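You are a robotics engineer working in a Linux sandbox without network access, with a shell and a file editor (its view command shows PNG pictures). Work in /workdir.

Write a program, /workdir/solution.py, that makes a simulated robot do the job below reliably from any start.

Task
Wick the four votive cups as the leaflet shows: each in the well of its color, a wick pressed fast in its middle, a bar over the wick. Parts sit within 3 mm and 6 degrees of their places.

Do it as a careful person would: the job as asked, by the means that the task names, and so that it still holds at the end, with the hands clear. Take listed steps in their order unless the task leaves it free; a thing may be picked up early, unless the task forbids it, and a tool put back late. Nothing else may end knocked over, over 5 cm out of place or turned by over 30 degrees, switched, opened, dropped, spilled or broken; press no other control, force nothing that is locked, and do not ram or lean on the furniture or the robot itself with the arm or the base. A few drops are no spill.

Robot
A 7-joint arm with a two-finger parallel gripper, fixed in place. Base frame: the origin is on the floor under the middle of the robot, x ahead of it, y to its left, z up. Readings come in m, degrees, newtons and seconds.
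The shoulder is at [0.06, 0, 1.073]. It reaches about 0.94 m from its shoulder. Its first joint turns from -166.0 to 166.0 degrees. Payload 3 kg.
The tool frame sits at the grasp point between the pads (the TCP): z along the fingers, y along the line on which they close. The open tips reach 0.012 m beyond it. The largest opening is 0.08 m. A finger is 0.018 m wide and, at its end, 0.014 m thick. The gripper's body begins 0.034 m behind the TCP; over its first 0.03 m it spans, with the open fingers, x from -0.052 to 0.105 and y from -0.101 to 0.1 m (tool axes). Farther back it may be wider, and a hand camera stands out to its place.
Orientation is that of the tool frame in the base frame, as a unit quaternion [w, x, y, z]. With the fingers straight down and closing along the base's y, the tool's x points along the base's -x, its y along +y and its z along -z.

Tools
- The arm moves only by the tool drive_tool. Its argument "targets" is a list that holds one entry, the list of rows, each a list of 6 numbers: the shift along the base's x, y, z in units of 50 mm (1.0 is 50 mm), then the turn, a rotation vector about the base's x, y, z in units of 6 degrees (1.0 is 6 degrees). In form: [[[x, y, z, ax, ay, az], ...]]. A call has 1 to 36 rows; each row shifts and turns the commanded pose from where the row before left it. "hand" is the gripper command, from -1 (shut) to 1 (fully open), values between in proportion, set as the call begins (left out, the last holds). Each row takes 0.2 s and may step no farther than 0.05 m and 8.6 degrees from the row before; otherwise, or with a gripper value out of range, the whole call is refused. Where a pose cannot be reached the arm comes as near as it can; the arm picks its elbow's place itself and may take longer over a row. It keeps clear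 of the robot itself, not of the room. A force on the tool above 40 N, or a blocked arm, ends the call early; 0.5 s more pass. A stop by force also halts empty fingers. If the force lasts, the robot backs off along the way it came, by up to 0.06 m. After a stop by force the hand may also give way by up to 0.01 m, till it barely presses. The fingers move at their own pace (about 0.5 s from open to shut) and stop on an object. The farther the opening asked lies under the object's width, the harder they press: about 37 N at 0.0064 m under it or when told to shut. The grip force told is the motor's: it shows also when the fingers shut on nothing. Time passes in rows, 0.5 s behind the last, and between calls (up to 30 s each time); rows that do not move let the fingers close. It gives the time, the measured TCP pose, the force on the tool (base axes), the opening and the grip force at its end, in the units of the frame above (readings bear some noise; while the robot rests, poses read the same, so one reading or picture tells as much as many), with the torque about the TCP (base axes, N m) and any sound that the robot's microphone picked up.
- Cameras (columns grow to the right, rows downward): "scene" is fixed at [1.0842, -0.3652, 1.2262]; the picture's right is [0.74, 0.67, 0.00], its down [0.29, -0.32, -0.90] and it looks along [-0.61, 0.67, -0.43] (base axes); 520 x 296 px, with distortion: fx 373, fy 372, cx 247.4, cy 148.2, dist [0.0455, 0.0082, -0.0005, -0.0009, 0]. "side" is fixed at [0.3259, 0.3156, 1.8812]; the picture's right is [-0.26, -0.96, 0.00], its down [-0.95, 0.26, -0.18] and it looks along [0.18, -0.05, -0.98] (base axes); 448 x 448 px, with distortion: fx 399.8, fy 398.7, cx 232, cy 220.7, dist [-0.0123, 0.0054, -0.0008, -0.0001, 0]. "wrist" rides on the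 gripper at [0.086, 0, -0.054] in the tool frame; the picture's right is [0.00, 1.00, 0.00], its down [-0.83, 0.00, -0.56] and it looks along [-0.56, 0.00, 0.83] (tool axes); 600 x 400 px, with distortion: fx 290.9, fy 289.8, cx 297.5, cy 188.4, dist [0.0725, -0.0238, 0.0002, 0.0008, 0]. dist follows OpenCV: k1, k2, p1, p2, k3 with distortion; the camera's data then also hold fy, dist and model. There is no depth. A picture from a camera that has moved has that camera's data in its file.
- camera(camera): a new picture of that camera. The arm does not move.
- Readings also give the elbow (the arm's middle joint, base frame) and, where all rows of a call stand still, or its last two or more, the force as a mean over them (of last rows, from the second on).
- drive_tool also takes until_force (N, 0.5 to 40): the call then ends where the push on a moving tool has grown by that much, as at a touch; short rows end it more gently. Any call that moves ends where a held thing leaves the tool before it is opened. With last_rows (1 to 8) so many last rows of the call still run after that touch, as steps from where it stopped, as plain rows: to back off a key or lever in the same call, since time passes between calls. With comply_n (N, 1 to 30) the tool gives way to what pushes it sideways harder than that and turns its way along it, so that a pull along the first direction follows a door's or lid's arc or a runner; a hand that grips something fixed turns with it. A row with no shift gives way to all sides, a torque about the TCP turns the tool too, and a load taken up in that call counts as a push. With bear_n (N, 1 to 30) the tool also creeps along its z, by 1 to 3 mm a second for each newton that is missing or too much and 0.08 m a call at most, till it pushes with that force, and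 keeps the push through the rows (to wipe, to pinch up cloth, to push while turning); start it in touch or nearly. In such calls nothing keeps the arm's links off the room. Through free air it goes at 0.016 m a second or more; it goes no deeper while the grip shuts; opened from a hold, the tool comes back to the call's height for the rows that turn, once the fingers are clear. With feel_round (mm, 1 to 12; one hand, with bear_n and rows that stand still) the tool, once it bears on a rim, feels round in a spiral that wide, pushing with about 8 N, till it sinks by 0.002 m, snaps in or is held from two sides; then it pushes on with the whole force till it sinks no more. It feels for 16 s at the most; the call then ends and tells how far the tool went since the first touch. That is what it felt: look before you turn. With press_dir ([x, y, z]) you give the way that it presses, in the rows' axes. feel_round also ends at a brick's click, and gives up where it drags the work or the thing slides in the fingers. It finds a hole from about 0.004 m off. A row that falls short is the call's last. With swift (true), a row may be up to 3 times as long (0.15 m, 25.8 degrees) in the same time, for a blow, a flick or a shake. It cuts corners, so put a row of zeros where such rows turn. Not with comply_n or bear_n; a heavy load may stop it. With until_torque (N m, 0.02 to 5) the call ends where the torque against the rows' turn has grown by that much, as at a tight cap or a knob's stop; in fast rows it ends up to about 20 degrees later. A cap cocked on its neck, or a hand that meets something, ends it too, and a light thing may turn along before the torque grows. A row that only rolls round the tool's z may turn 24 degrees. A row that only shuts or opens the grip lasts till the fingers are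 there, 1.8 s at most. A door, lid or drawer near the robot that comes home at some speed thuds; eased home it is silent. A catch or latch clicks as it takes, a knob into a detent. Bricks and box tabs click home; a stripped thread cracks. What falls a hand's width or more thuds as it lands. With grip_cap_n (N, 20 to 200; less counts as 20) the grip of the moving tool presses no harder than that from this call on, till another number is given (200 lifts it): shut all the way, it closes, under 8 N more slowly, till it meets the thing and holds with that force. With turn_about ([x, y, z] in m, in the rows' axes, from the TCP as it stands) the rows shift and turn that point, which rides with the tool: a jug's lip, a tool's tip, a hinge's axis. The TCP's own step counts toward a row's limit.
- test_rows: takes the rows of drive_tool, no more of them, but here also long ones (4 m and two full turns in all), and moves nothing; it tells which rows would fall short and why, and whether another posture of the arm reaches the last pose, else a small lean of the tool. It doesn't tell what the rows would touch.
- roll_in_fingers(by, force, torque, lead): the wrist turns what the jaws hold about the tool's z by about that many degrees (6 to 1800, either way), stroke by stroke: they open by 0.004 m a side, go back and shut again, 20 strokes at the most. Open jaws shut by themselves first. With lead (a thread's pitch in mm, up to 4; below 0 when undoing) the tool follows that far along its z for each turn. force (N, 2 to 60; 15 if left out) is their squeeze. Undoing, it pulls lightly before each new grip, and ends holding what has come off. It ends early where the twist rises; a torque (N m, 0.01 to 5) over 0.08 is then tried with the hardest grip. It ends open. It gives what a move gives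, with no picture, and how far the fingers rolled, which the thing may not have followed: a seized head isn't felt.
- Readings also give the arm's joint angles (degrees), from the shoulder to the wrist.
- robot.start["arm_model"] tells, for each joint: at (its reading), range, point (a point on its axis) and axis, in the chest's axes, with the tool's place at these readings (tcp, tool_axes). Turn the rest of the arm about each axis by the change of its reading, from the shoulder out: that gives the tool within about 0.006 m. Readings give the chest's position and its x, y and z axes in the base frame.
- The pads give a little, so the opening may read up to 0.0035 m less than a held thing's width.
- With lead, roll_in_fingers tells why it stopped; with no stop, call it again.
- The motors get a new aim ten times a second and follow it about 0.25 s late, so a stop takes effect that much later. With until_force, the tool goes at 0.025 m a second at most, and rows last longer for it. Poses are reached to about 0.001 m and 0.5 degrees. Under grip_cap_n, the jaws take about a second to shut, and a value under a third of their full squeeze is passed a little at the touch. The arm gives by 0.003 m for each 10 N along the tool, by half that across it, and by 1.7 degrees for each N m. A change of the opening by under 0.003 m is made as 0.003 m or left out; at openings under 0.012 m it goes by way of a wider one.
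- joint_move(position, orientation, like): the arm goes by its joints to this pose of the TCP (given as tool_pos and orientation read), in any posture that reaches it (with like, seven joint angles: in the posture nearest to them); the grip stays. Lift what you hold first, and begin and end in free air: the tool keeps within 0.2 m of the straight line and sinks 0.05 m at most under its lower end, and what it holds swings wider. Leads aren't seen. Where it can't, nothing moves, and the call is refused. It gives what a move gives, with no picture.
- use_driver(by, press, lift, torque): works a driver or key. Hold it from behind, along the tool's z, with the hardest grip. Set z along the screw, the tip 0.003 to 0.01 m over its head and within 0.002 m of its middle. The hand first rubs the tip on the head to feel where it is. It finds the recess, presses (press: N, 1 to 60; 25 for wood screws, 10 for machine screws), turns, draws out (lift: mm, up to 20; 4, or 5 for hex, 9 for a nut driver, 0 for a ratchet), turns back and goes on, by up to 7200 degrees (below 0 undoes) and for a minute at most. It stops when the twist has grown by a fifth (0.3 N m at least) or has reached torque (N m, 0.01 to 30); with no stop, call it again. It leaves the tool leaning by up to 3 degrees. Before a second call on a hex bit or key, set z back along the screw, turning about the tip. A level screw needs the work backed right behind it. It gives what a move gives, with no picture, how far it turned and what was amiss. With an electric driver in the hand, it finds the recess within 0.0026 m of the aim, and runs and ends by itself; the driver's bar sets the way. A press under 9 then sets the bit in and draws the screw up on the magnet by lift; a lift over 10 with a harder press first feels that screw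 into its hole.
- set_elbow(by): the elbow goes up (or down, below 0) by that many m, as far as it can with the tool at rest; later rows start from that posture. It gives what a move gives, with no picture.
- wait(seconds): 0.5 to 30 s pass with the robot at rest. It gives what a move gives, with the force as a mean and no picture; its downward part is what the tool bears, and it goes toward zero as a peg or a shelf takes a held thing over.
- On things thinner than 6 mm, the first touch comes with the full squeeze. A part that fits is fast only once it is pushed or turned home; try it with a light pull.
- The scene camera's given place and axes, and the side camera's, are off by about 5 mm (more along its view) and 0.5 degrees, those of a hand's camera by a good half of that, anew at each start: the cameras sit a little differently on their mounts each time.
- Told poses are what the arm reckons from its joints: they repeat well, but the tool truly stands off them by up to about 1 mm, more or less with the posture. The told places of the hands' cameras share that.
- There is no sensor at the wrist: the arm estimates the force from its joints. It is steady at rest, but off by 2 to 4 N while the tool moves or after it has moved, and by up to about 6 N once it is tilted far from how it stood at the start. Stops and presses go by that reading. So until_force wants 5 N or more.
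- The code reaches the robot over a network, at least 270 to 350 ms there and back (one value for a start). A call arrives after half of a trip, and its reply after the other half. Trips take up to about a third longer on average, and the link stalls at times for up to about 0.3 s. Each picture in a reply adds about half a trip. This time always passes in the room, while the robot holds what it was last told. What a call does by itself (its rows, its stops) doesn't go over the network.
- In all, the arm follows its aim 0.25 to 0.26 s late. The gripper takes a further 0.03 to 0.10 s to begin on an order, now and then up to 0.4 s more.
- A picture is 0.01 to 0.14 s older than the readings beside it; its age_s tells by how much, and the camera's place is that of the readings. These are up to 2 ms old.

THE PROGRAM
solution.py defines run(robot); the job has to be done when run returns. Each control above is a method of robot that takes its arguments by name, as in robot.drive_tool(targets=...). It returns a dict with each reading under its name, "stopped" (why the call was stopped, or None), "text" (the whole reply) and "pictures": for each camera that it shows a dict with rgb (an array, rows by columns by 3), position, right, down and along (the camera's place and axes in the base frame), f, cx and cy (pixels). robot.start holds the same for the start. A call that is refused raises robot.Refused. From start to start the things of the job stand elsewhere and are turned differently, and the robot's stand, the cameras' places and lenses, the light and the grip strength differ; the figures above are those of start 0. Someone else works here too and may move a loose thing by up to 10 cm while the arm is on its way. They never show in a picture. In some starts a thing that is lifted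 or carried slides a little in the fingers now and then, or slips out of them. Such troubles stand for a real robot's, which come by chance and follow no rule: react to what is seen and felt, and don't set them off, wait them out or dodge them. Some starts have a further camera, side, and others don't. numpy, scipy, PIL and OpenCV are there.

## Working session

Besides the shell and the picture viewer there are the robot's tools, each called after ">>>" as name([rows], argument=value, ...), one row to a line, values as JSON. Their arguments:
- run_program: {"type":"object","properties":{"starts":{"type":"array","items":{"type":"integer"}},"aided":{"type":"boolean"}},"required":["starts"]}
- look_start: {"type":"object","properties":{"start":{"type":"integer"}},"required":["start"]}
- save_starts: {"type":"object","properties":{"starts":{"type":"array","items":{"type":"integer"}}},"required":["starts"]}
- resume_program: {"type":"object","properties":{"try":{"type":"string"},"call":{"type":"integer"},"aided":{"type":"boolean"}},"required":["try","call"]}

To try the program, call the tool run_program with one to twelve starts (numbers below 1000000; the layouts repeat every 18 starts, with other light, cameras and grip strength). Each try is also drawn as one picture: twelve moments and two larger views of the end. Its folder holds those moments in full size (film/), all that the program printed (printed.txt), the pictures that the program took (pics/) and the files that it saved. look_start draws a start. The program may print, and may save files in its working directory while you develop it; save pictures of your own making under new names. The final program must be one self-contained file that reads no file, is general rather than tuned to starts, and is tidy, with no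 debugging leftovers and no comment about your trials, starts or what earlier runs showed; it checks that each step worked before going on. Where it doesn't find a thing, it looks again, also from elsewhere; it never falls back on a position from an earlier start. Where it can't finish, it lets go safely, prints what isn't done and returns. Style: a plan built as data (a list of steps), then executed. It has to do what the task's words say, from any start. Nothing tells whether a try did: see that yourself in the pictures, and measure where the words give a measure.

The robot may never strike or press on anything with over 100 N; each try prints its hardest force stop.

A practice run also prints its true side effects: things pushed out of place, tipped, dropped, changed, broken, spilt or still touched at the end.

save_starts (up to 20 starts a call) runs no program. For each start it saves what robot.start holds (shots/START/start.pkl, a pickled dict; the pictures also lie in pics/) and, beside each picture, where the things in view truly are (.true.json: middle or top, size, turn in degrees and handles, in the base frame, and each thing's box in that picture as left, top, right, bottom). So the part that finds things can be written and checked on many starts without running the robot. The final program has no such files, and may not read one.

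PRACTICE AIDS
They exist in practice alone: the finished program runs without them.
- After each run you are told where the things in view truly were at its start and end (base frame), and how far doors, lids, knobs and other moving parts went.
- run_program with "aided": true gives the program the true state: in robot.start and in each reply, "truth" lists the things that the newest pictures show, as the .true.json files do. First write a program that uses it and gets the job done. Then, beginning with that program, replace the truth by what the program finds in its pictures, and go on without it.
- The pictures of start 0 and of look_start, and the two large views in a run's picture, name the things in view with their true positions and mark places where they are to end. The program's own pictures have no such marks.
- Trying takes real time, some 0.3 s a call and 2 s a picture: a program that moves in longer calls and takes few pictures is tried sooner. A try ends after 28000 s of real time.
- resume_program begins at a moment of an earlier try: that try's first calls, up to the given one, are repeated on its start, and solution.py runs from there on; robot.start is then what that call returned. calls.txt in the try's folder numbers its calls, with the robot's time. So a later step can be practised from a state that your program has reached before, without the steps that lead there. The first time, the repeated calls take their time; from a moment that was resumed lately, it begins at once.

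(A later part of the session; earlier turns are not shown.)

```bash
cd /workdir; sed -n 1,420p src/b_job.py
```

```text
# ------------------------------------------------------------------------------------------------------------- the arm

CRUISE = 0.925
UPPER_ARM, FOREARM, FOREARM_KINK, FULL_STRETCH = 0.3266, 0.3928, 12, 0.712
WRIST_TURN, LEAST_BEND, WRIST_RADIUS = (-105, 195), 2, 0.065


class Setback(Exception):
    """A step went wrong, in a way that another attempt may mend."""


def stance_at(place, heading, tilt=0.0):
    """Where and how the hand stands: x, y, z, the way that its camera side faces away from, its fingers' tilt."""
    return np.array([place[0], place[1], place[2], heading, tilt])


def tool_axes(stance):
    return turn([0, 0, stance[3]]) @ turn([0, -stance[4], 0]) @ np.diag([-1.0, 1, -1])


def backed_off(stance, distance):
    return stance_at(stance[:3] - distance * tool_axes(stance)[:, 2], *stance[3:])


def raised(stance, z):
    return stance_at([*stance[:2], max(z, stance[2])], *stance[3:])


def azimuth(place):
    return bearing(place[:3] - SHOULDER)


def around(radius, angle, z):
    return level(SHOULDER) + radius * unit(angle) + z * UP


def heading_at(place, heading):
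    """The heading, counted the way round that the wrist can turn at this place."""
    return wrap(heading, azimuth(place) + np.mean(WRIST_TURN))


def wrist_of(stance):
    """The middle of the arm's wrist, and that of the forearm's cheek beside it."""
    fingers = tool_axes(stance)[:, 2]
    root = stance[:3] - 0.21 * fingers
    aside = np.cross(root - SHOULDER, fingers)
    aside /= np.linalg.norm(aside)
    return root - 0.088 * np.cross(fingers, aside) + np.outer([0, 0.07], aside)


def reachable(stance):
    """Whether the arm gets there with its elbow up and its wrist bent the usual way."""
    wrist = wrist_of(stance)[0] - SHOULDER
    stretch = np.linalg.norm(wrist)
    if not (0.25 < stretch < FULL_STRETCH and WRIST_TURN[0] <= stance[3] - azimuth(stance) <= WRIST_TURN[1]):
        return False
    at_wrist = np.arccos((stretch ** 2 + FOREARM ** 2 - UPPER_ARM ** 2) / (2 * FOREARM * stretch))
    dip = np.degrees(at_wrist - np.arcsin(wrist[2] / stretch)) + FOREARM_KINK
    ahead, aside = stance[4] * unit(stance[3] - bearing(wrist))[:2]
    return 90 - dip - ahead + 0.4 * abs(aside) > LEAST_BEND


def sweep(start, goal, step=0.045):
    """Stances from start to goal, swinging round the robot."""
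    ends = np.array([[apart(s, SHOULDER), azimuth(s), *s[2:]] for s in (start, goal)])
    change = ends[1] - ends[0]
    length = np.linalg.norm([change[0], np.radians(change[1]) * ends[:, 0].max(), change[2]])
    count = int(max(length / step, np.hypot(*change[3:]) / 7)) + 1
    return [stance_at(around(*values[:3]), *values[3:]) for values in np.linspace(*ends, count + 1)[1:]]


def hand_boxes(opening):
    """Middles and half sizes of boxes that enclose the hand, and its fingers unless the opening is None."""
    boxes = [[(-0.052, -0.101, -0.064), (0.105, 0.101, -0.034)],
             [(-0.06, -0.101, -0.13), (0.11, 0.101, -0.064)],
             [(-0.07, -0.07, -0.27), (0.07, 0.07, -0.13)]]
    for side in () if opening is None else (-1, 1):
        gap = side * opening / 2
        boxes += [[(-0.009, gap, -0.007), (0.009, gap + side * 0.014, 0.012)],
                  [(-0.013, gap, -0.034), (0.013, gap + side * 0.026, -0.007)]]
    boxes = np.array(boxes)
    return boxes.mean(1), np.abs(boxes[:, 1] - boxes[:, 0]) / 2


def headroom(stance):
    """The gap between the hand's body and the table."""
    upward, (middles, halves) = tool_axes(stance)[2], hand_boxes(None)
    return stance[2] + (middles @ upward - halves @ np.abs(upward)).min() - TABLE


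def clearance(stance, opening, points):
    """The least gap that the hand and the wrist leave to the points and to the table."""
    wrist, (middles, halves) = wrist_of(stance), hand_boxes(opening)
    local = (points - stance[:3]) @ tool_axes(stance)
    to_hand = np.linalg.norm(np.maximum(np.abs(local[:, None] - middles) - halves, 0), axis=-1)
    to_wrist = np.r_[np.linalg.norm(points[:, None] - wrist, axis=-1).ravel(), wrist[:, 2] - TABLE]
    return float(min(to_hand.min(initial=1.0), to_wrist.min() - WRIST_RADIUS, headroom(stance)))


def least_height(stance, opening, load, points):
    """How high an upright hand has to be here to pass over the points, with its load given in the tool's frame."""
    middles, halves = hand_boxes(opening)
    lows, highs = np.r_[middles - halves, [load.min(0)]], np.r_[middles + halves, [load.max(0)]]
    local = ((points - stance[:3]) @ tool_axes(stance))[:, None, :2]
    under = np.all((local > lows[:, :2] - 0.025) & (local < highs[:, :2] + 0.025), axis=-1)
    return (np.where(under, points[:, 2:], PLATE_TOP).max(0) + highs[:, 2]).max() + 0.02


def facing(place, distance, heading, tilt):
    """The stance from which the camera looks straight at the place."""
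    back = tool_axes([0, 0, 0, heading, tilt]) @ (CAMERA_PLACE + distance * CAMERA_AXES[:, 2])
    return stance_at(place[:3] - back, heading, tilt)


def alike(a, b):
    return apart(a, b) < 0.11 and abs(a[3] - b[3]) < 20 and abs(a[4] - b[4]) < 9


class Arm:
    def __init__(self, robot):
        self.robot, self.reading = robot, robot.start

    @property
    def place(self):
        return np.array(self.reading["tool_pos"])

    @property
    def axes(self):
        return Rotation.from_quat(np.roll(self.reading["orientation"], -1)).as_matrix()

    @property
    def stance(self):
        heading, fingers = heading_at(self.place, bearing(self.axes[:, 1]) - 90), self.axes[:, 2]
        return stance_at(self.place, heading, np.degrees(np.arctan2(fingers @ unit(heading), -fingers[2])))

    @property
    def opening(self):
        return self.reading["opening"]

    @property
    def push(self):
        return self.reading["force"][2]

    def drive(self, moves, rest=1, opening=None, **options):
        """Run moves (shift, turn), then rest for some rows. Tells whether all of them ran."""
        rows = []
        for shift, twist in moves:
            count = int(max(np.linalg.norm(shift) / 0.049, np.linalg.norm(twist) / 8.5)) + 1
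            rows += [(np.r_[shift / 0.05, twist / 6] / count).tolist()] * count
        rows += [[0.0] * 6] * rest
        if opening is not None:
            options["hand"] = float(opening / 0.04 - 1)
        for first in range(0, len(rows), 36):
            self.reading = self.robot.drive_tool(targets=[rows[first:first + 36]], **options)
            if self.reading["stopped"]:
                return False
        return True

    def follow(self, stances, opening=None):
        """Go through the stances in free air. Tells whether the last one was reached."""
        places = [self.place] + [stance[:3] for stance in stances]
        axes = [self.axes] + [tool_axes(stance) for stance in stances]
        twists = [Rotation.from_matrix(b @ a.T).as_rotvec(degrees=True) for a, b in zip(axes, axes[1:])]
        self.drive(zip(np.diff(places, axis=0), twists), opening=opening)
        askew = np.degrees(Rotation.from_matrix(axes[-1] @ self.axes.T).magnitude())
        return np.linalg.norm(places[-1] - self.place) < 0.004 and askew < 2

    def shift(self, by, step=0.01, **options):
        count = int(np.linalg.norm(by) / step) + 1
        return self.drive([(by / count, np.zeros(3))] * count, **options)

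    def ease(self, by):
        """Shift slowly and stop at a touch. Tells whether the way was free."""
        return self.shift(by, 0.003, until_force=6)

    def creep(self, millimetres):
        """Go up, or down below 0, a millimetre at a time. Gives by how much the hand's push has grown."""
        push = self.push
        self.drive([(np.sign(millimetres) * 0.001 * UP, np.zeros(3))] * abs(millimetres), rest=2)
        return self.push - push

    def rise(self, z):
        if self.place[2] < z - 0.002:
            self.shift((z - self.place[2]) * UP, 0.02)

    def grip(self, opening, force=200):
        self.drive([], rest=3 if force == 200 else 7, opening=opening, grip_cap_n=force)

    def feel_in(self, force, radius):
        self.drive([], rest=2, bear_n=force, feel_round=radius)

    @property
    def contorted(self):
        joints = self.reading["joint angles"]
        return abs(joints[2]) > 70 or abs(joints[4]) > 120

    def regroup(self):
        """Go up and, if the joints find a way, into the plain posture."""
        self.rise(1.0)
        for radius, z, swing in ((0.5, 1.05, 0), (0.45, 1.15, 0), (0.55, 1.1, -15), (0.55, 1.1, 15), (0.4, 1.05, -30)):
            angle = float(np.clip(azimuth(self.place), -120, 120)) + swing
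            stance = stance_at(around(radius, angle, z), angle)
            orientation = np.roll(Rotation.from_matrix(tool_axes(stance)).as_quat(), 1)
            with contextlib.suppress(self.robot.Refused):
                self.reading = self.robot.joint_move(position=stance[:3].tolist(), orientation=orientation.tolist(),
                                                     like=[angle, 0, 0, 120, 0, 60, 0])
                return

    def picture(self):
        return self.robot.camera(camera="wrist")["pictures"]["wrist"]


# ------------------------------------------------------------------------------------------------------ taking a thing

GRIP_HEIGHT = {"cup": -0.012, "wick": 0.067, "bar": 0.0055}
LOOK_DISTANCE, LAST_LOOK_DISTANCE = 0.1, 0.035
LEAST_GAP, EASY_GAP = 0.004, 0.014
# Where the fingers may hold a fallen part, and how far short of its next rest it may be let go.
HOLDS = {"cup": [(0, 0.003, -0.016)], "wick": [(0, 0, 0.045), (0, 0, 0.058)],
         "bar": [(0, 0.008, -0.001), (0, 0.013, -0.001)], "upturned bar": [(0, 0.004, -0.016)]}
MOST_SHORT = {"cup": 24, "wick": 16, "bar": 24}
JAWS = {"cup": (0.076, 2 * CUP_RADIUS), "wick": (0.026, WICK_WIDTH), "bar": (0.08, BAR_LENGTH)}


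@dataclass
class Grip:
    """A way to take a part, at the point hold of its own frame.

    An apt grip gets the job on: an upright part can be placed with it, a fallen one be righted by tipping the hand.
    With any other grip the part is first set down where it lies handier. A skew grip turns a bar as it closes.
    """
    turned: float
    tilt: float
    hold: tuple
    opening: float
    width: float
    cost: float
    apt: bool = False
    tipping: float = 0
    skew: float = 0
    above: float = 0

    def stance(self, part):
        place = carry(self.hold, part.pose) + self.above * UP
        fingertips = np.abs(unit(self.tilt)) @ [0.012, 0.009, 0]
        place[2] = max(place[2], part.floor + fingertips + 0.0012)
        return stance_at(place, heading_at(place, part.pose[3] + self.turned + self.skew), self.tilt)

    def release(self, part, spot, yaw):
        """The stance in which the part touches the table at the spot, and the part as it then comes to rest."""
        tipped = Part(part.kind, resting(part.kind, spot, TABLE, yaw, part.pose[4] - abs(self.tipping), part.pose[5]))
        lean = min(RESTING_LEANS[part.kind], key=lambda lean: abs(lean - tipped.pose[4]))
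        place = carry((self.stance(part)[:3] - part.pose[:3]) @ axes_of(part.pose), tipped.pose)
        laid = Part(part.kind, resting(part.kind, spot, TABLE, yaw, lean), 0.9, part.colour, doubtful=not part.standing)
        return stance_at(place, heading_at(place, yaw + self.turned), self.tilt + self.tipping), laid


def upright_grips(kind):
    height = GRIP_HEIGHT[kind]
    if kind == "bar":
        tilts = (0, -10, 10, -20, 18, -25, 24, -30, -38, -44)
        grips = [Grip(side, tilt, (along, 0, height), 0.034 + 1.2e-5 * skew ** 2, BAR_WIDTH,
                      abs(tilt) + 1.5 * abs(skew) + 800 * abs(along), not (skew or tilt or along), skew=skew)
                 for side in (0, 180) for skew in (0, -10, 10, -20, 20, -30, 30, -40, 40, -50, 50) for tilt in tilts
                 for along in (0, -0.012, 0.012, -0.024, 0.024)]
        return grips + [Grip(side, tilt, (0, 0, height), *JAWS[kind], 45 + abs(tilt))
                        for side in (90, 270) for tilt in tilts]
    tilts = (0, 10, -10, 20, -20, 28, -28, 35, -35, 40, -40, 45, -45, -50)
    return [Grip(turned, tilt, (0, 0, height + 0.005 * (kind == "cup" and tilt > 20)), *JAWS[kind], abs(tilt), not tilt)
            for turned in range(0, 360, 10) for tilt in tilts]


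def righting_grips(kind, lean):
    """Grips that close along the axis about which the part has fallen over."""
    part, grips = Part(kind, resting(kind, UP, TABLE, 0, lean)), []
    holds, needed = (HOLDS["upturned bar"], 90) if lean == 180 else (HOLDS[kind], lean)
    for (turned, way), tilt, hold in itertools.product(((90, -1), (270, 1)), range(-48, 31, 6), holds):
        for short in range(0, min(MOST_SHORT[kind] + 1, needed), 4):
            grip = Grip(turned, tilt, hold, *JAWS[kind], 0, True, way * (needed - short))
            drop = max(LEAST_GAP + 0.001 - headroom(grip.release(part, UP, 0)[0]), 0)
            grip.cost = 2 * short + 4000 * drop + 0.2 * abs(tilt + grip.tipping)
            if drop < 0.012:
                grips.append(grip)
    return grips


def moving_grips(kind):
    """Grips that only get a fallen part away from where it lies."""
    tilts, aboves = (0, 15, -15, 30, -30, 42, -42), (0, 0.004, 0.008)
    if kind == "bar":
        ways = [(turned, skew, (along, 0, MIDDLE[kind]), 0.04, BAR_WIDTH)
                for turned in (0, 180) for skew in (0, -20, 20) for along in (0, -0.012, 0.012, -0.024, 0.024)]
    else:
        ways = [(turned, skew, (0, 0, along), *JAWS[kind]) for turned in (90, 270) for skew in (0, -20, 20, -40, 40)
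                for along in {"cup": (-0.016, -0.026), "wick": (0.045, 0.03, 0.058, 0.068)}[kind]]
    return [Grip(turned, tilt, hold, opening, width, 150 + abs(tilt) + abs(skew) + 3000 * above, skew=skew, above=above)
            for (turned, skew, hold, opening, width), tilt, above in itertools.product(ways, tilts, aboves)]


@functools.cache
def grips_for(kind, lean, pitched):
    if pitched:
        return moving_grips(kind)
    return righting_grips(kind, lean) + moving_grips(kind) if lean else upright_grips(kind)


def way_gap(stance, opening, part, obstacles):
    """The hand's least gap to other things while it comes to this stance at the part, or leaves it."""
    way = [backed_off(stance, distance) for distance in (0, 0.03, 0.06, LOOK_DISTANCE)]
    way.append(raised(stance, stance[2] + 0.03))
    if not all(map(reachable, way)) or clearance(stance, None, part.surface()) < LEAST_GAP:
        return 0.0
    near = obstacles[np.linalg.norm(obstacles - stance[:3], axis=1) < 0.42]
    return min(clearance(step, opening, near) for step in way)


def best_grip(part, obstacles, shunned=(), apt_only=False):
    """The handiest grip that keeps clear of the obstacles and is unlike the shunned stances, and its cost."""
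    def effort(grip):
        heading = heading_at(part.pose, part.pose[3] + grip.turned + grip.skew)
        return grip.cost + 30 * (not grip.apt) + abs(heading - azimuth(part.pose)) / 30

    best = (None, np.inf)
    grips = [grip for grip in grips_for(part.kind, part.lean, part.pitched) if grip.apt or not apt_only]
    for grip in sorted(grips, key=effort):
        if effort(grip) >= best[1]:
            break
        stance = grip.stance(part)
        gap = way_gap(stance, grip.opening, part, obstacles)
        cost = effort(grip) + 6000 * max(EASY_GAP - gap, 0) + 200 * max(0.03 - gap, 0)
        cost += 200 * sum(alike(stance, other) for other in shunned)
        if gap >= LEAST_GAP and cost < best[1]:
            best = grip, cost
    return best


# ------------------------------------------------------------------------------------------------------------- the job

STANDING = {"cup": [0.003, 0.003, 0.0005, 0, 0.3, 0.3],
            "wick": [0.003, 0.003, 0.0003, 0, 0.5, 0.5],
            "bar": [0.003, 0.003, 0.0003, 3, 0, 0],
            "plate": [0.003, 0.003, 0.0003, 1, 0, 0]}
FREE = [0.003, 0.003, 0.003, 3, 2, 2]
SEATED = {"cup": [0.003, 0.003, 0.001, 0, 1, 1], "bar": [0.003, 0.003, 0.001, 3, 1, 1]}
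ASKEW = {"cup": [(0, 0)], "bar": [(0, -6), (0, 6)] + [(twist, 0) for twist in range(-40, 41, 4)]}
HELD = {"cup": ("held cup", [0.003, 0.003, 0.003, 0, 2, 2], (0.003, 0.001, 0.007), (0,)),
        "wick": ("wick", [0.0007, 0.001, 0.005, 0, 0.5, 0.5], (0.001, 0.001, 0.012), (0,)),
        "bar": ("bar", FREE, (0.004, 0.001, 0.005), (0, -2.5, 2.5))}
GOOD_FIT, SEATED_FIT = 0.4, {"cup": 0.4, "bar": 0.7}
RELEASE = {"cup": 0.066, "wick": 0.016, "bar": 0.023}
WICK_TIP = IN_PLACE["wick"] + WICK_HEIGHT
IN_FUNNEL, MOST_SWING = 0.0015, 6
# The arm moves in steps of a millimetre, so it cannot always come nearer to an aim than the last of these.
NEAR_ENOUGH = np.array([0.45, 0.5, 0.5, 0.55, 0.6, 0.6, 0.65, 0.65, 0.68, 0.7, 0.7, 0.72, 0.75, 0.8, 0.9]) / 1000
PRESS_DEPTHS, PULL_HEIGHT, PINCH_HEIGHT = (1, 1, 2), 4, 0.008


def twin_of(seen, parts):
    return next((part for part in parts if part.kind == seen.kind and apart(part.middle, seen.middle) < 0.014), None)


class Job:
    def __init__(self, robot):
        self.arm = Arm(robot)
        self.mount = np.zeros(6)
        self.plate = self.leaflet = None
        self.slots, self.loose, self.table_marks = {}, [], None
        self.placed, self.proven = {colour: {} for colour in COLOURS}, set()
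        self.held = self.held_grip = None
        self.upset, self.clues, self.dismissed, self.shunned = False, {}, [], []

    # Knowing where things are

    def look(self):
        return View(self.arm.picture(), self.mount, self.arm.opening)

    def look_from(self, stance):
        self.travel(stance)
        return self.look()

    def views_from(self, stances):
        """The views from those of the stances that the arm gets to."""
        for stance in stances:
            with contextlib.suppress(Setback):
                yield self.look_from(stance)

    def fixtures(self):
        """The plate, the leaflet and whatever is in place on the plate."""
        return [part for part in (self.plate, self.leaflet) if part] + \
               [part for parts in self.placed.values() for part in parts.values()]

    def obstacles(self, but=None):
        """Points on all known things but this part and what it rests on."""
        points = np.concatenate([part.surface() for part in self.fixtures() + self.loose
                                 if but is None or part is self.plate or apart(part.middle, but.middle) > 0.01])
        return points if but is None else points[points[:, 2] > but.floor + 0.001]

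    def on_plate(self, place, margin=0.0):
        local = (place - self.plate.pose[:3]) @ axes_of(self.plate.pose)
        return bool(np.all(np.abs(local[:2]) < np.array([PLATE_LENGTH, PLATE_WIDTH]) / 2 + margin))

    def well(self, colour):
        return carry([self.slots[colour], WELL_ASIDE, 0], self.plate.pose)

    def seat(self, kind, colour):
        """The pose that a part is to have at this well."""
        return pose_at(self.well(colour), IN_PLACE[kind], (self.plate.pose[3] + 90) * (kind == "bar"))

    def sits(self, kind, colour, pose):
        off = pose - self.seat(kind, colour)
        off[3] = wrap(off[3], 0, 180) * (kind == "bar")
        return bool(np.all(np.abs(off) < [0.0025, 0.0025, 0.003, 5.3, 3, 3]))

    def vacant(self, kind, colour):
        """The wells at which such a part is still wanted."""
        return [name for name in ([colour] if colour else COLOURS) if kind not in self.placed[name]]

    def lose(self, kind, place):
```

```bash
cd /workdir; sed -n 420,800p src/b_job.py
```

```text
    def lose(self, kind, place):
        """Note that such a part has got out of hand about there; it may have knocked wicks loose."""
        self.upset, self.clues[kind], self.dismissed = True, place, []
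        self.proven -= {("wick", colour) for colour in COLOURS if apart(self.well(colour), place) < 0.06}

    def still_loose(self, kind, colour=None):
        """How many parts of this kind should lie about."""
        return len(self.vacant(kind, colour)) - bool(self.held and (self.held.kind, self.held.colour) == (kind, colour))

    def known(self, kind, colour=None):
        """The loose parts of this kind, the surest first."""
        return sorted((part for part in self.loose if (part.kind, part.colour) == (kind, colour)),
                      key=lambda part: (part.misses, -part.score))

    def missing(self):
        wanted = [("cup", colour) for colour in COLOURS] + [("wick", None), ("bar", None)]
        return [key for key in wanted
                if sum(not part.misses and part.score > 0.75 for part in self.known(*key)) < self.still_loose(*key)]

    def take_stock(self, view):
        """Bring the list of parts that stand on the table up to date with what the view shows."""
        standing = [part for part in self.loose if part.standing]
        view = view.without(*[part.surface() for part in self.loose if not part.standing])
        off_plate = view.without(*[part.surface() for part in self.fixtures()])
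        cups = [cup for cup in find_cups(view) if not self.on_plate(cup.middle, 0.02)]
        on_wood = off_plate.without(*[cup.surface() for cup in cups])
        sightings = cups + [part for part in find_wicks(view) + find_bars(view) if on_wood.shows(part.pose[:3])[0]]
        for part in standing:
            part.misses += bool((off_plate if part.kind == "cup" else on_wood).shows(part.surface()).all())
        for seen in sightings:
            seen.seen_from = float(np.linalg.norm(seen.pose[:3] - view.place))
            seen.doubtful, twin = self.upset, twin_of(seen, self.loose)
            if not twin and not twin_of(seen, self.dismissed):
                self.loose.append(seen)
            elif twin in standing:
                if seen.seen_from < twin.seen_from or apart(twin.pose, seen.pose) > 0.005:
                    seen.pose[3] = wrap(seen.pose[3], twin.pose[3], 180)
                    twin.pose, twin.seen_from = seen.pose, seen.seen_from
                if seen.score > twin.score:
                    twin.score, twin.colour = seen.score, seen.colour
                twin.misses = 0
        for key in {(part.kind, part.colour) for part in self.loose}:
            surplus = self.known(*key)[self.still_loose(*key):]
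            self.loose = [part for part in self.loose if not (part in surplus and part.misses)]

    def close_stances(self, place, distance):
        """Three stances round a place, from which it is seen at about that distance."""
        obstacles = self.obstacles()
        for more, tilt, twist in itertools.product((0, 0.04, 0.09), (-22, -10, 0, 15), (0, -45, 45, -90, 90)):
            heading = azimuth(place) + twist
            middle = facing(place[:3] + 0.025 * unit(heading), distance + more, heading, tilt)
            stances = [middle + np.r_[0.05 * unit(heading + side), 0, 0] for side in (0, 120, 240)]
            if all(reachable(stance) and clearance(stance, 0.08, obstacles) > 0.025 for stance in stances):
                return stances
        return []

    def examine(self, part):
        """Look closely from three sides at a doubtful part. Note how it truly rests, or else dismiss it."""
        views = list(self.views_from(self.close_stances(part.middle, 0.24)))
        self.loose = [other for other in self.loose if other is not part]
        if views:
            strips = [seen for seen in find_strips(views[0], part.kind, part.colour)
                      if apart(seen.middle, part.middle) < 0.03]
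            floors = FLOORS[part.kind][:1 + self.on_plate(part.middle, 0.04) + self.on_plate(part.middle)]
            pose, quality = recognise(part.kind, views, [part] + strips[:1], floors)
            seen = Part(part.kind, pose, 0.9, part.colour)
            sure = quality > (SURE_FIT_ON_PLATE if self.on_plate(seen.middle) else SURE_FIT[seen.kind])
            if sure and not twin_of(seen, self.fixtures()) and seen.colour in (None, cup_colour(views, pose)):
                self.loose = [other for other in self.loose if not twin_of(seen, [other])]
                for colour in self.vacant(seen.kind, seen.colour):
                    if self.sits(seen.kind, colour, pose):
                        self.placed[colour][seen.kind] = seen
                        raise Setback(f"the {seen.kind} has turned up in its place at the {colour} well")
                self.loose.append(seen)
                return
        self.dismissed.append(part)

    def clear_doubts(self, key):
        for part in self.known(*key):
            if part.doubtful and part.score > 0.75 and part in self.loose:
                self.examine(part)

    def look_for_fallen(self, view, key, near):
        """Examine the likeliest places in the view at which such a part may have come to lie."""
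        def promise(seen):
            return seen.score - apart(seen.middle, near) / (1.5 if seen.kind == "cup" else 0.6)

        sure = [part for part in self.fixtures() + self.loose if part.score > 0.75 and not part.misses]
        view = view.without(*[part.surface() for part in sure if part is not self.plate])
        strips = [seen for seen in find_strips(view, *key)
                  if promise(seen) > 0.15 and not twin_of(seen, self.dismissed)]
        landed = [cup for cup in find_cups(view, PLATE_TOP) if cup.colour == key[1] and self.on_plate(cup.middle)]
        landed += [Part(key[0], self.seat(key[0], colour), colour=key[1]) for colour in self.vacant(*key)
                   if apart(self.well(colour), near) < 0.07]
        landed = [seen for seen in landed if not twin_of(seen, self.dismissed + self.loose)]
        for seen in landed + sorted(strips, key=promise, reverse=True)[:3]:
            if key in self.missing():
                self.examine(seen)

    def search(self, keys, near):
        """Look from more and more places, beginning near there, till none of these parts is missing."""
        angles = azimuth(self.plate.pose) + np.arange(-60, 61, 15)
        stances = [stance_at(around(radius, angle, z), angle, tilt) for angle in angles[np.abs(angles) < 135]
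                   for radius, z, tilt in ((0.52, 1.05, -22), (0.64, 1.0, -8))]
        stances = [stance for stance in stances if clearance(stance, 0.08, self.leaflet.surface()) > 0.04]
        stances.sort(key=lambda stance: apart(stance, near))
        if self.upset:
            stances = self.close_stances(pose_at(near, TABLE), 0.3)[:2] + stances
        for view in self.views_from(stances):
            self.take_stock(view)
            for key in keys if self.upset else ():
                self.clear_doubts(key)
                if key in self.missing():
                    self.look_for_fallen(view, key, near)
            if not set(keys).intersection(self.missing()):
                return
        self.upset, self.dismissed = True, []

    def track_plate(self, view):
        """Measure the plate anew in this view, and move what stands on it along. Tells whether it was there."""
        view = view.without(*[part.surface() for parts in self.placed.values() for part in parts.values()])
        pose, quality = measure("plate", view, self.plate.pose, STANDING["plate"])
        if quality > 0.6:
            self.move_plate(pose)
        return quality > 0.6

    def move_plate(self, pose):
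        for parts in self.placed.values():
            for part in parts.values():
                part.pose[:2] = carry((part.pose[:3] - self.plate.pose[:3]) @ axes_of(self.plate.pose), pose)[:2]
                part.pose[3] += wrap(pose[3] - self.plate.pose[3])
        self.plate.pose = pose

    def find_plate_again(self):
        middle = azimuth(self.plate.pose)
        for angle in middle + np.array([0, -15, 15, -30, 30]):
            view = self.look_from(stance_at(around(0.56, angle, 1.06), angle, -22))
            pose, score = find_plate(view)
            if score > 0.3:
                self.move_plate(measure("plate", view, pose, STANDING["plate"])[0])
                return
        raise Setback("the plate is not to be seen")

    # Getting about

    def route(self, goal):
        """Stances that lead to the goal: up, across by a way that clears the leaflet, and down."""
        start, step = self.arm.stance, 0.022 if self.held else 0.045
        ends = raised(start, CRUISE), raised(goal, CRUISE)
        for radius in (None, 0.68, 0.62, 0.54, 0.46):
            inner = [stance_at(around(min(radius, apart(end, SHOULDER)), azimuth(end), end[2]), end[3])
                     for end in ends if radius]
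            way = [ends[0], *inner, ends[1]]
            across = np.array([ends[0]] + [stance for a, b in zip(way, way[1:]) for stance in sweep(a, b, step)])
            if self.ready():
                across[:, 2] = self.carrying_heights(across, start[2], goal[2])
            gaps = [clearance(stance, 0.08, self.leaflet.surface()) if self.leaflet else 1 for stance in across]
            if min(gaps) > min(0.035, gaps[0] - 0.002, gaps[-1] - 0.002) and all(map(reachable, across[2:-1])):
                break
        return sweep(start, across[0], 0.65 * step) + list(across[1:]) + sweep(across[-1], goal, 0.55 * step)

    def carrying_heights(self, way, first, last):
        """Heights along the way at which the held part just clears all things, so that it could not fall far."""
        load = (carry(SURFACES[self.held.kind], self.held_pose()) - self.arm.place) @ self.arm.axes
        obstacles = self.obstacles()
        needed = [least_height(stance, self.arm.opening, load, obstacles) for stance in way]
        needed = np.clip(needed, min(first, last), CRUISE)
        needed[[0, -1]] = np.maximum(needed[[0, -1]], [first, last])
        steps = np.arange(len(way))
        return (needed - 0.015 * np.maximum(np.abs(steps - steps[:, None]) - 1, 0)).max(1)

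    def travel(self, goal, opening=None):
        if self.arm.contorted and not self.held:
            self.arm.regroup()
        for _ in range(2):
            arrived = self.arm.follow(self.route(goal), opening)
            self.check_hold()
            if arrived:
                return
            self.arm.regroup()
        self.shunned.append(goal)
        raise Setback("the arm does not get where it should")

    def ready(self):
        """Whether a part is held in such a way that it can be placed."""
        return bool(self.held and self.held_grip.apt and not self.held_grip.tipping)

    def check_hold(self):
        if self.held and self.arm.opening < self.held_grip.width / 4:
            kind, self.held = self.held.kind, None
            self.lose(kind, self.arm.place)
            raise Setback(f"the {kind} slipped out of the fingers")

    def held_pose(self):
        """Where the held part is if it has not slid."""
        stance = self.arm.stance
        yaw = stance[3] if self.held.kind == "bar" else 0
        return pose_at(stance, stance[2] - GRIP_HEIGHT[self.held.kind], yaw)

    def hidden(self):
        """The body that blocks the camera's sight, if one is held."""
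        return [carry(SURFACES[self.held.kind] * 1.15, self.held_pose())] if self.held else []

    # Fetching a part

    def choose(self, kind, colour):
        """The part to take next, and the grip for it. One that lies on the plate is in the way and comes first."""
        def trouble(option):
            part, _, cost = option
            return cost + 200 * (part.misses + max(0.8 - part.score, 0)) - 500 * self.on_plate(part.middle)

        key = kind, colour
        self.clear_doubts(key)
        if key in self.missing():
            places = [part.pose for part in self.known(*key) if part.misses] + [self.arm.place]
            self.search([key], self.clues.get(kind, places[0]))
        if key not in self.missing():
            self.clues.pop(kind, None)
        options = [(part, *best_grip(part, self.obstacles(part), self.shunned))
                   for part in self.known(*key)[:self.still_loose(*key)]]
        options = [option for option in options if option[1]]
        if not options:
            for part in self.known(*key):
                part.doubtful = True
            raise Setback(f"there is no {kind} that the hand can get at")
        return min(options, key=trouble)[:2]

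    def confirm(self, part, view):
        """Measure a loose part closely. Tells whether it is still where it was."""
        in_front = [other.surface() for other in self.fixtures() + self.loose if other is not part
                    and other.kind == "cup" and apart(other.pose, view.place) < apart(part.pose, view.place) - 0.01]
        spread = FALLEN if part.lean else STANDING[part.kind]
        pose, quality = measure(part.kind, view.without(*in_front), part.pose, spread)
        if quality > GOOD_FIT:
            part.pose[[0, 1, 3]], part.seen_from = pose[[0, 1, 3]], float(np.linalg.norm(pose[:3] - view.place))
        return quality > GOOD_FIT

    def approach(self, part, grip):
        """Bring the open fingers round the part, looking on the way. Tells whether it is between them."""
        self.travel(backed_off(grip.stance(part), LOOK_DISTANCE), grip.opening)
        view = self.look()
        self.take_stock(view)
        if part not in self.loose:
            return False
        if not self.confirm(part, view):
            part.misses, part.doubtful = part.misses + 1, self.upset
            if part.misses > 3:
                self.loose.remove(part)
            return False
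        part.misses, part.score = 0, max(part.score, 0.8)
        if part.doubtful or way_gap(grip.stance(part), grip.opening, part, self.obstacles(part)) < LEAST_GAP:
            return False
        free = self.arm.follow(sweep(self.arm.stance, backed_off(grip.stance(part), LAST_LOOK_DISTANCE), 0.015))
        if free and self.confirm(part, self.look()):
            self.arm.shift(level(backed_off(grip.stance(part), LAST_LOOK_DISTANCE)[:3] - self.arm.place))
            free = self.arm.ease(grip.stance(part)[:3] - self.arm.place)
            leeway = 0.0025 if part.standing and grip.apt else 0.006
            if free and self.confirm(part, self.look()) and apart(grip.stance(part), self.arm.place) < leeway:
                return True
        if not free:
            self.shunned.append(grip.stance(part))
        part.doubtful = not part.standing
        self.back_away(grip.stance(part))
        return False

    def back_away(self, stance):
        fingers = tool_axes(stance)[:, 2]
        self.arm.shift(((stance[:3] - self.arm.place) @ fingers - LOOK_DISTANCE) * fingers, 0.015)

    def pick_up(self, part, grip):
        """Close on the part and lift it. Tells whether it is held."""
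        self.arm.grip(0)
        if not grip.width / 4 < self.arm.opening < grip.width + 0.003:
            self.arm.grip(grip.opening)
            self.back_away(grip.stance(part))
            return False
        self.loose.remove(part)
        self.held, self.held_grip = part, grip
        self.arm.shift(0.02 * UP, 0.007, rest=0)
        self.check_hold()
        return True

    def free_spot(self):
        """The stance that sets the held part down where it is easy to take again, and the part as it rests there."""
        part, grip, obstacles = self.held, self.held_grip, self.obstacles()
        table = Delaunay(np.r_[self.table_marks, self.plate.surface()][:, :2])
        spots = np.array([around(radius, angle, 0)
                          for radius in np.arange(0.45, 0.73, 0.03) for angle in range(-30, 131, 3)])
        spots = [spot for spot in spots[table.find_simplex(spots[:, :2]) >= 0]
                 if np.linalg.norm(obstacles[:, :2] - spot[:2], axis=1).min() > 0.06]
        efforts = [apart(spot, part.pose) + 3 * min(apart(spot, mark) for mark in self.table_marks) for spot in spots]
        choices = sorted(itertools.product(range(len(spots)), range(-150, 181, 30)),
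                         key=lambda choice: efforts[choice[0]] + abs(choice[1]) / 300)
        for (margin, sideways), (number, twist) in itertools.product(((0.03, 22), (EASY_GAP, 90)), choices):
            spot = spots[number]
            stance, laid = grip.release(part, spot, part.pose[3] + azimuth(spot) - azimuth(part.pose) + twist)
            if abs(stance[4] * unit(stance[3] - azimuth(spot))[1]) > sideways:  # that would swing the elbow far out
                continue
            stance[2] += max(LEAST_GAP + 0.001 - headroom(stance), 0)
            unhindered = min(margin, clearance(stance, None, laid.surface()) - 0.001)
            if way_gap(stance, grip.opening, laid, obstacles) >= max(unhindered, LEAST_GAP) \
                    and not any(alike(stance, other) for other in self.shunned) \
                    and best_grip(laid, obstacles, apt_only=True)[1] < (90 if laid.lean else 6):
                return stance, laid
        return grip.stance(part), part

    def set_down(self):
        """Put the held part on a free place of the table, or else back where it was, and leave it there."""
        stance, laid = self.free_spot()
        self.travel(raised(stance, stance[2] + 0.02))
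        self.arm.ease(stance[:3] + 0.001 * UP - self.arm.place)
        self.held = None
        self.arm.grip(self.held_grip.opening)
        self.back_away(stance)
        self.loose.append(laid)

    def fetch(self, kind, colour=None):
        """End up holding such a part, ready to be placed."""
        for _ in range(12):
            if self.ready() and (self.held.kind, self.held.colour) == (kind, colour):
                return
            if self.held:
                self.set_down()
            part, grip = self.choose(kind, colour)
            if self.approach(part, grip):
                self.pick_up(part, grip)
        raise Setback(f"no {kind} could be picked up")

    # Working over a well

    def station(self, colour, z):
        """The hand's stance over a well, with its fingers closing along the plate."""
        well = self.well(colour)
        stances = [stance_at([*well[:2], 0.815], heading_at(well, self.plate.pose[3] + side)) for side in (-90, 90)]
        best = min(stances, key=lambda stance: abs(stance[3] - azimuth(well)) + 1000 * (not reachable(stance))
                   + 10000 * max(0.025 - clearance(stance, 0.03, self.leaflet.surface()), 0))
        return raised(best, z)

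    def bring(self, colour, z):
        """Carry the held part to its well from beside the plate, not over the other cups."""
        across = unit(self.plate.pose[3] + 90)
        side = np.sign((self.arm.place - self.plate.pose[:3]) @ across)
        beside = self.station(colour, z) + np.r_[(0.1 * side - WELL_ASIDE) * across, 0, 0]
        if apart(self.arm.place, self.well(colour)) > 0.12 and reachable(beside) \
                and clearance(beside, 0.03, self.leaflet.surface()) > 0.035:
            self.travel(beside)
        self.hover(colour, z)

    def hover(self, colour, z):
        """Go over a well and make sure of the plate; gives the view from there."""
        for _ in range(3):
            view = self.look_from(self.station(colour, z))
            if not self.track_plate(view.without(*self.hidden())):
                self.find_plate_again()
            elif apart(self.well(colour), self.arm.place) < 0.004:
                return view
        raise Setback("the plate does not stay put")

    def measure_held(self, view):
        """Where the held part truly is; it may have slid or swung in the fingers."""
        kind = self.held.kind
        shape, spread, search, leans = HELD[kind]
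        guesses = [self.held_pose() + [0, 0, 0, 0, 0, lean] for lean in leans]
        pose, quality = measure(shape, view, guesses, spread, search)
        swing = wick_swing(view, self.arm.stance) if kind == "wick" else 0
        if abs(swing) > MOST_SWING:
            self.held_grip = replace(self.held_grip, tilt=swing, apt=False)
        if quality < GOOD_FIT or not self.ready():
            self.arm.rise(CRUISE)
            self.check_hold()
            self.set_down()
            raise Setback(f"the {kind} does not sit right in the fingers")
        return pose

    def without_bar(self, colour, view):
        return view.without(*[part.surface() for part in self.placed[colour].values() if part.kind == "bar"])

    def measure_rim(self, colour, view):
        pose, quality = measure("rim", self.without_bar(colour, view), self.seat("cup", colour), STANDING["cup"],
                                (0.003, 0.003, 0))
        if quality < GOOD_FIT:
```

```bash
cd /workdir; sed -n 800,1100p src/b_job.py
```

```text
        if quality < GOOD_FIT:
            self.proven -= {("cup", colour), ("wick", colour)}
            raise Setback(f"the {colour} cup does not show in its well")
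        return pose

    def close_in(self, miss, tolerance):
        """Shift by a level miss unless it is within the tolerance. Tells whether it was."""
        if np.linalg.norm(level(miss)) >= tolerance:
            self.arm.shift(level(miss) * (0.8 if np.linalg.norm(level(miss)) < 0.0015 else 1), 0.004)
        return np.linalg.norm(level(miss)) < tolerance

    def line_up(self, miss_in, slack=0.0):
        """Get the held part upright and over its aim; miss_in(view, held pose) tells what is left to go."""
        for tolerance in NEAR_ENOUGH + slack:
            view = self.look()
            pose = self.measure_held(view)
            righting = np.degrees(np.cross(axes_of(pose)[:, 2], UP))
            if self.held.kind != "wick" and np.linalg.norm(righting) > 1.3:
                self.arm.drive([(np.zeros(3), righting)])
            elif self.close_in(miss_in(view.without(carry(SURFACES[self.held.kind], pose)), pose), tolerance):
                break
        return pose

    def let_go(self, colour):
        part, self.held = self.held, None
        self.arm.grip(RELEASE[part.kind])
        part.pose = self.seat(part.kind, colour)
        self.placed[colour][part.kind] = part

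    def stand_clear(self):
        self.arm.shift(0.03 * UP, 0.006, rest=0)

    def side_views(self, colour):
        """Two views of a cup, from either side along the plate."""
        station, views = self.station(colour, 0.872), []
        for side in (-1, 1):
            self.arm.shift(station[:3] + side * 0.04 * unit(station[3] + 90) - self.arm.place, 0.02)
            views.append(self.look().without(*self.hidden()))
        return views

    def check_seat(self, kind, colour):
        """Make sure that a cup or a bar sits as it should, and give the views; if not, it counts as loose again."""
        if self.held:
            self.set_down()
        for z in (0.885, 0.87):
            view, seat = self.hover(colour, z), self.seat(kind, colour)
            views = self.side_views(colour) if kind == "bar" else [self.without_bar(colour, view)]
            pose, quality = measure(kind, views, seat, SEATED[kind], (0.003, 0.003, 0))
            if quality > SEATED_FIT[kind] and self.sits(kind, colour, pose):
                self.proven.add((kind, colour))
                return views
        part = self.unplace(kind, colour)
        guesses = [seat + [0, 0, 0.004, twist, 0, pitch] for twist, pitch in ASKEW[kind]]
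        pose, quality = measure(kind, views, guesses, FREE, (0.008, 0.008, 0.003))
        if quality > GOOD_FIT:
            self.loose.append(Part(kind, pose, 1.0, part.colour))
        raise Setback(f"the {kind} does not sit in its place")

    def unplace(self, kind, colour):
        self.lose(kind, self.well(colour))
        self.proven.discard((kind, colour))
        return self.placed[colour].pop(kind)

    # The steps

    def survey(self):
        """Find the plate, the leaflet and the parts, and how the camera truly sits."""
        scene = self.arm.robot.start["pictures"]["scene"]
        eye, along = np.array(scene["position"]), np.array(scene["along"])
        middle = azimuth(eye + along * (TABLE - eye[2]) / along[2])
        views, angles = [], []

        def look_round(wanted):
            wanted = [angle for angle in np.clip(wanted, -125, 125) if all(abs(angle - done) > 9 for done in angles)]
            while wanted:
                angle = min(wanted[0], wanted[-1], key=lambda end: abs(end - azimuth(self.arm.place)))
                wanted = [other for other in wanted if abs(other - angle) > 9]
                views.append(self.look_from(stance_at(around(0.56, angle, 1.06), angle, -22)))
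                angles.append(angle)

        for width in (20, 50, 110):
            look_round(middle + np.arange(-width, width + 1, 20))
            plate, score = max(map(find_plate, views), key=lambda found: found[1])
            if score > 0.45:
                break
        else:
            raise Setback("the plate is not to be seen")
        look_round(azimuth(plate) + np.arange(-45, 46, 18))
        leaflet, score = find_leaflet(views, plate)
        if score < 0.5:
            raise Setback("the leaflet is not to be seen")
        self.plate, self.leaflet = Part("plate", plate), Part("leaflet", leaflet)

        views += [self.look_from(self.plate_view(twist)) for twist in (175, 90, 0, -90)]
        whole = [view for view in views if view.shows(posed(PLATE_EDGES, plate)[0]).mean() > 0.5]
        self.mount, self.plate.pose, quality = calibrate(whole, plate)
        for view in views:
            view.remount(self.mount)
        self.slots = read_labels(views, self.plate.pose)
        if quality < 0.7 or len(self.slots) < len(COLOURS):
            raise Setback("the plate's wells and labels cannot be made out")
        self.leaflet.pose, _ = fit(lambda pose: [(view, posed(LEAFLET_EDGES, pose), 0) for view in views], leaflet,
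                                   [0.006, 0.006, 0, 1, 0, 0], (7, 5, 4, 3, 2, 2))
        self.leaflet.pose[:3] -= 0.004 * unit(leaflet[3] + 90)
        for view in views:
            self.take_stock(view)
        if self.missing():
            self.search(self.missing(), self.arm.place)
        self.table_marks = np.array([part.pose[:3] for part in self.loose if part.score > 0.75])

    def plate_view(self, twist):
        """A stance that shows the plate to a hand turned by so much from straight out."""
        outward = azimuth(self.plate.pose)
        for inward in np.arange(0.04, 0.3, 0.02):
            for tilt in (-34, -20, -10, 0) if twist > 135 else (-20, -10, 0):
                stance = raised(facing(self.plate.pose[:3] - inward * unit(outward), 0.26, outward + twist, tilt), 0.93)
                if reachable(stance) and clearance(stance, 0.08, self.leaflet.surface()) > 0.04:
                    return stance
        raise Setback("there is no room to look at the plate")

    def seat_cup(self, colour):
        def miss_in(view, cup):
            self.track_plate(view)
            return self.well(colour) - carry([0, 0, -CUP_HEIGHT], cup)

        if "cup" not in self.placed[colour]:
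            self.fetch("cup", colour)
            self.bring(colour, 0.865)
            self.arm.shift(self.well(colour) + (0.014 + CUP_HEIGHT + GRIP_HEIGHT["cup"]) * UP - self.arm.place, 0.015)
            self.check_hold()
            cup = self.line_up(miss_in, 0.0002)
            seated = self.arm.place[2] + SEATED_RIM - cup[2]
            self.arm.ease((seated - 0.001 - self.arm.place[2]) * UP)
            if self.arm.place[2] > seated + 0.003:
                self.arm.feel_in(10, 4)
            self.check_hold()
            if self.arm.place[2] > seated + 0.003:
                raise Setback("the cup does not go into its well")
            self.let_go(colour)
            self.stand_clear()
        self.check_seat("cup", colour)

    def fix_wick(self, colour):
        if ("cup", colour) not in self.proven:
            self.seat_cup(colour)
        if "wick" not in self.placed[colour]:
            self.fetch("wick")
            self.bring(colour, 0.89)
            wick = self.line_up(lambda view, wick: self.measure_rim(colour, view)[:3] - wick[:3], 0.0002)
            self.arm.shift((IN_PLACE["wick"] + 0.016 - wick[2]) * UP, 0.01)
            self.arm.ease(-0.013 * UP)
            self.let_go(colour)
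            self.stand_clear()
        if not any(self.make_fast(colour) for _ in range(4)):
            raise Setback("the wick does not stand a light pull")
        self.proven.add(("wick", colour))

    def make_fast(self, colour):
        """Hold the standing wick by its very tip and press it down again and again. Tells whether it got fast."""
        if self.held:
            self.set_down()
        self.hover(colour, 0.885)
        offset = self.wick_offset(colour, self.side_views(colour))
        self.arm.shift(self.station(colour, 0.86)[:3] - self.arm.place, 0.02, opening=RELEASE["wick"])
        tip = level(self.measure_rim(colour, self.look())[:3] + offset) + WICK_TIP * UP
        self.arm.shift(tip + PINCH_HEIGHT * UP - self.arm.place, 0.005)
        self.arm.grip(0, 20)
        at_rest, in_hand = self.without_bar(colour, self.look()), level(tip - self.arm.place)
        fast = self.pull(colour, PULL_HEIGHT, at_rest)
        if not fast:
            self.centre_wick(colour, in_hand)
            fast = any(self.press_and_pull(colour, depth, at_rest) for depth in PRESS_DEPTHS)
        self.arm.grip(RELEASE["wick"])
        self.stand_clear()
        return fast

    def rod_in(self, colour):
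        """What shows of the wick in this cup."""
        return ROD_END if "bar" in self.placed[colour] else ROD

    def centre_wick(self, colour, in_hand):
        """Bring the wick, which hangs about so far off the hand's middle, over the middle of its cup."""
        for tolerance in NEAR_ENOUGH:
            view, guess = self.look(), pose_at(self.arm.place + in_hand, IN_PLACE["wick"])
            wick, _ = fit(lambda pose: [(view, posed(self.rod_in(colour), pose), WICK_WIDTH)], guess,
                          [0.001, 0.001, 0, 0, 0, 0], (6, 4, 3, 2, 1.5))
            if self.close_in(self.measure_rim(colour, view)[:3] - wick[:3], tolerance):
                break

    def press_and_pull(self, colour, depth, at_rest):
        """Press the pinched wick so many millimetres deep, then lift it a little. Tells whether the cup came along."""
        if self.arm.opening < WICK_WIDTH / 4:
            raise Setback("the wick is not between the fingers")
        self.arm.creep(2 - PULL_HEIGHT)
        pushes = []
        while sum(push > 1.3 for push in pushes) < depth and len(pushes) < 4 + depth:
            pushes.append(self.arm.creep(-1))
        return self.pull(colour, depth + PULL_HEIGHT, at_rest)

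    def pull(self, colour, millimetres, at_rest):
        """Lift the pinched wick. Tells whether its cup has come along since that view was taken."""
        self.arm.creep(millimetres)
        return has_risen(self.measure_rim(colour, at_rest), at_rest, self.look())

    def wick_offset(self, colour, views):
        """Make sure from the side views that the wick stands; gives where its upper end is from the cup's middle."""
        rims = [self.measure_rim(colour, view) for view in views]

        def model(offset):
            foot = (IN_PLACE["wick"] - SEATED_RIM) * UP
            return [(view, posed(self.rod_in(colour), np.r_[rim[:3] + foot, 0, 0, 0] + offset), WICK_WIDTH)
                    for view, rim in zip(views, rims)]

        offset, quality = fit(model, np.zeros(6), [0.001, 0.001, 0, 0, 1.5, 1.5], (6, 4, 3, 2, 1.5, 1.5))
        if quality < GOOD_FIT:
            if "bar" in self.placed[colour]:
                self.loose.append(self.unplace("bar", colour))
            else:
                self.unplace("wick", colour)
            raise Setback(f"no wick stands upright in the {colour} cup")
        return level(carry([0, 0, WICK_HEIGHT - 0.015], offset))

    def lay_bar(self, colour):
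        """Set the bar's funnel on the wick's tip and let it slide down: a bar still held could lever the wick loose."""
        def miss_in(view, bar):
            return self.measure_rim(colour, view)[:3] + offset - carry([0, 0, -0.005], bar)

        if "bar" not in self.placed[colour]:
            self.fetch("bar")
            if ("wick", colour) not in self.proven:
                self.fix_wick(colour)
                self.fetch("bar")
            self.bring(colour, 0.885)
            offset = self.wick_offset(colour, self.side_views(colour))
            self.arm.shift(self.station(colour, 0.872)[:3] - self.arm.place, 0.02, rest=0)
            self.arm.shift(-0.014 * UP, 0.006)
            self.check_hold()
            bar = self.line_up(miss_in)
            self.arm.shift((WICK_TIP - IN_FUNNEL + BAR_HEIGHT - bar[2]) * UP, 0.003)
            self.check_hold()
            self.let_go(colour)
            self.stand_clear()
        self.wick_offset(colour, self.check_seat("bar", colour))

    def review(self, colour):
        """Make sure that bar, wick and cup still sit as they should."""
        self.lay_bar(colour)
        self.check_seat("cup", colour)

    def withdraw(self):
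        if self.held:
            self.set_down()
        self.arm.rise(CRUISE)
        angle = azimuth(self.arm.place)
        self.travel(stance_at(around(0.5, angle, 1.05), angle, -10), 0.08)

    def break_off(self):
        """After a setback: let go of anything that is not being carried, and get clear."""
        if not self.held and self.arm.opening < RELEASE["wick"] / 2:
            self.arm.grip(RELEASE["bar"])
        self.arm.rise(CRUISE)


# ------------------------------------------------------------------------------------------------------------ the plan

@dataclass
class Step:
    name: str
    action: object
    arguments: tuple = ()
    needs: tuple = ()


PLAN = [
    Step("survey of the table", Job.survey),
    *[Step(f"{c} cup", Job.seat_cup, (c,), ("survey of the table",)) for c in COLOURS],
    *[Step(f"wick in the {c} cup", Job.fix_wick, (c,), (f"{c} cup",)) for c in COLOURS],
    *[Step(f"bar on the {c} cup", Job.lay_bar, (c,), (f"wick in the {c} cup",)) for c in COLOURS],
    *[Step(f"last look at the {c} cup", Job.review, (c,), (f"bar on the {c} cup",)) for c in COLOURS[::-1]],
    Step("withdrawal of the hand", Job.withdraw),
]
ATTEMPTS = 6


def run(robot):
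    job, done = Job(robot), set()
    for step in PLAN:
        for _ in range(ATTEMPTS * done.issuperset(step.needs)):
            try:
                step.action(job, *step.arguments)
                done.add(step.name)
                break
            except Exception as setback:  # a refused call or a measurement that breaks down is a setback too
                print(f"{step.name}: {setback}")
                job.break_off()
    undone = [step.name for step in PLAN if step.name not in done]
    print("Not done: " + ", ".join(undone) if undone else "All four cups are wicked.")
```

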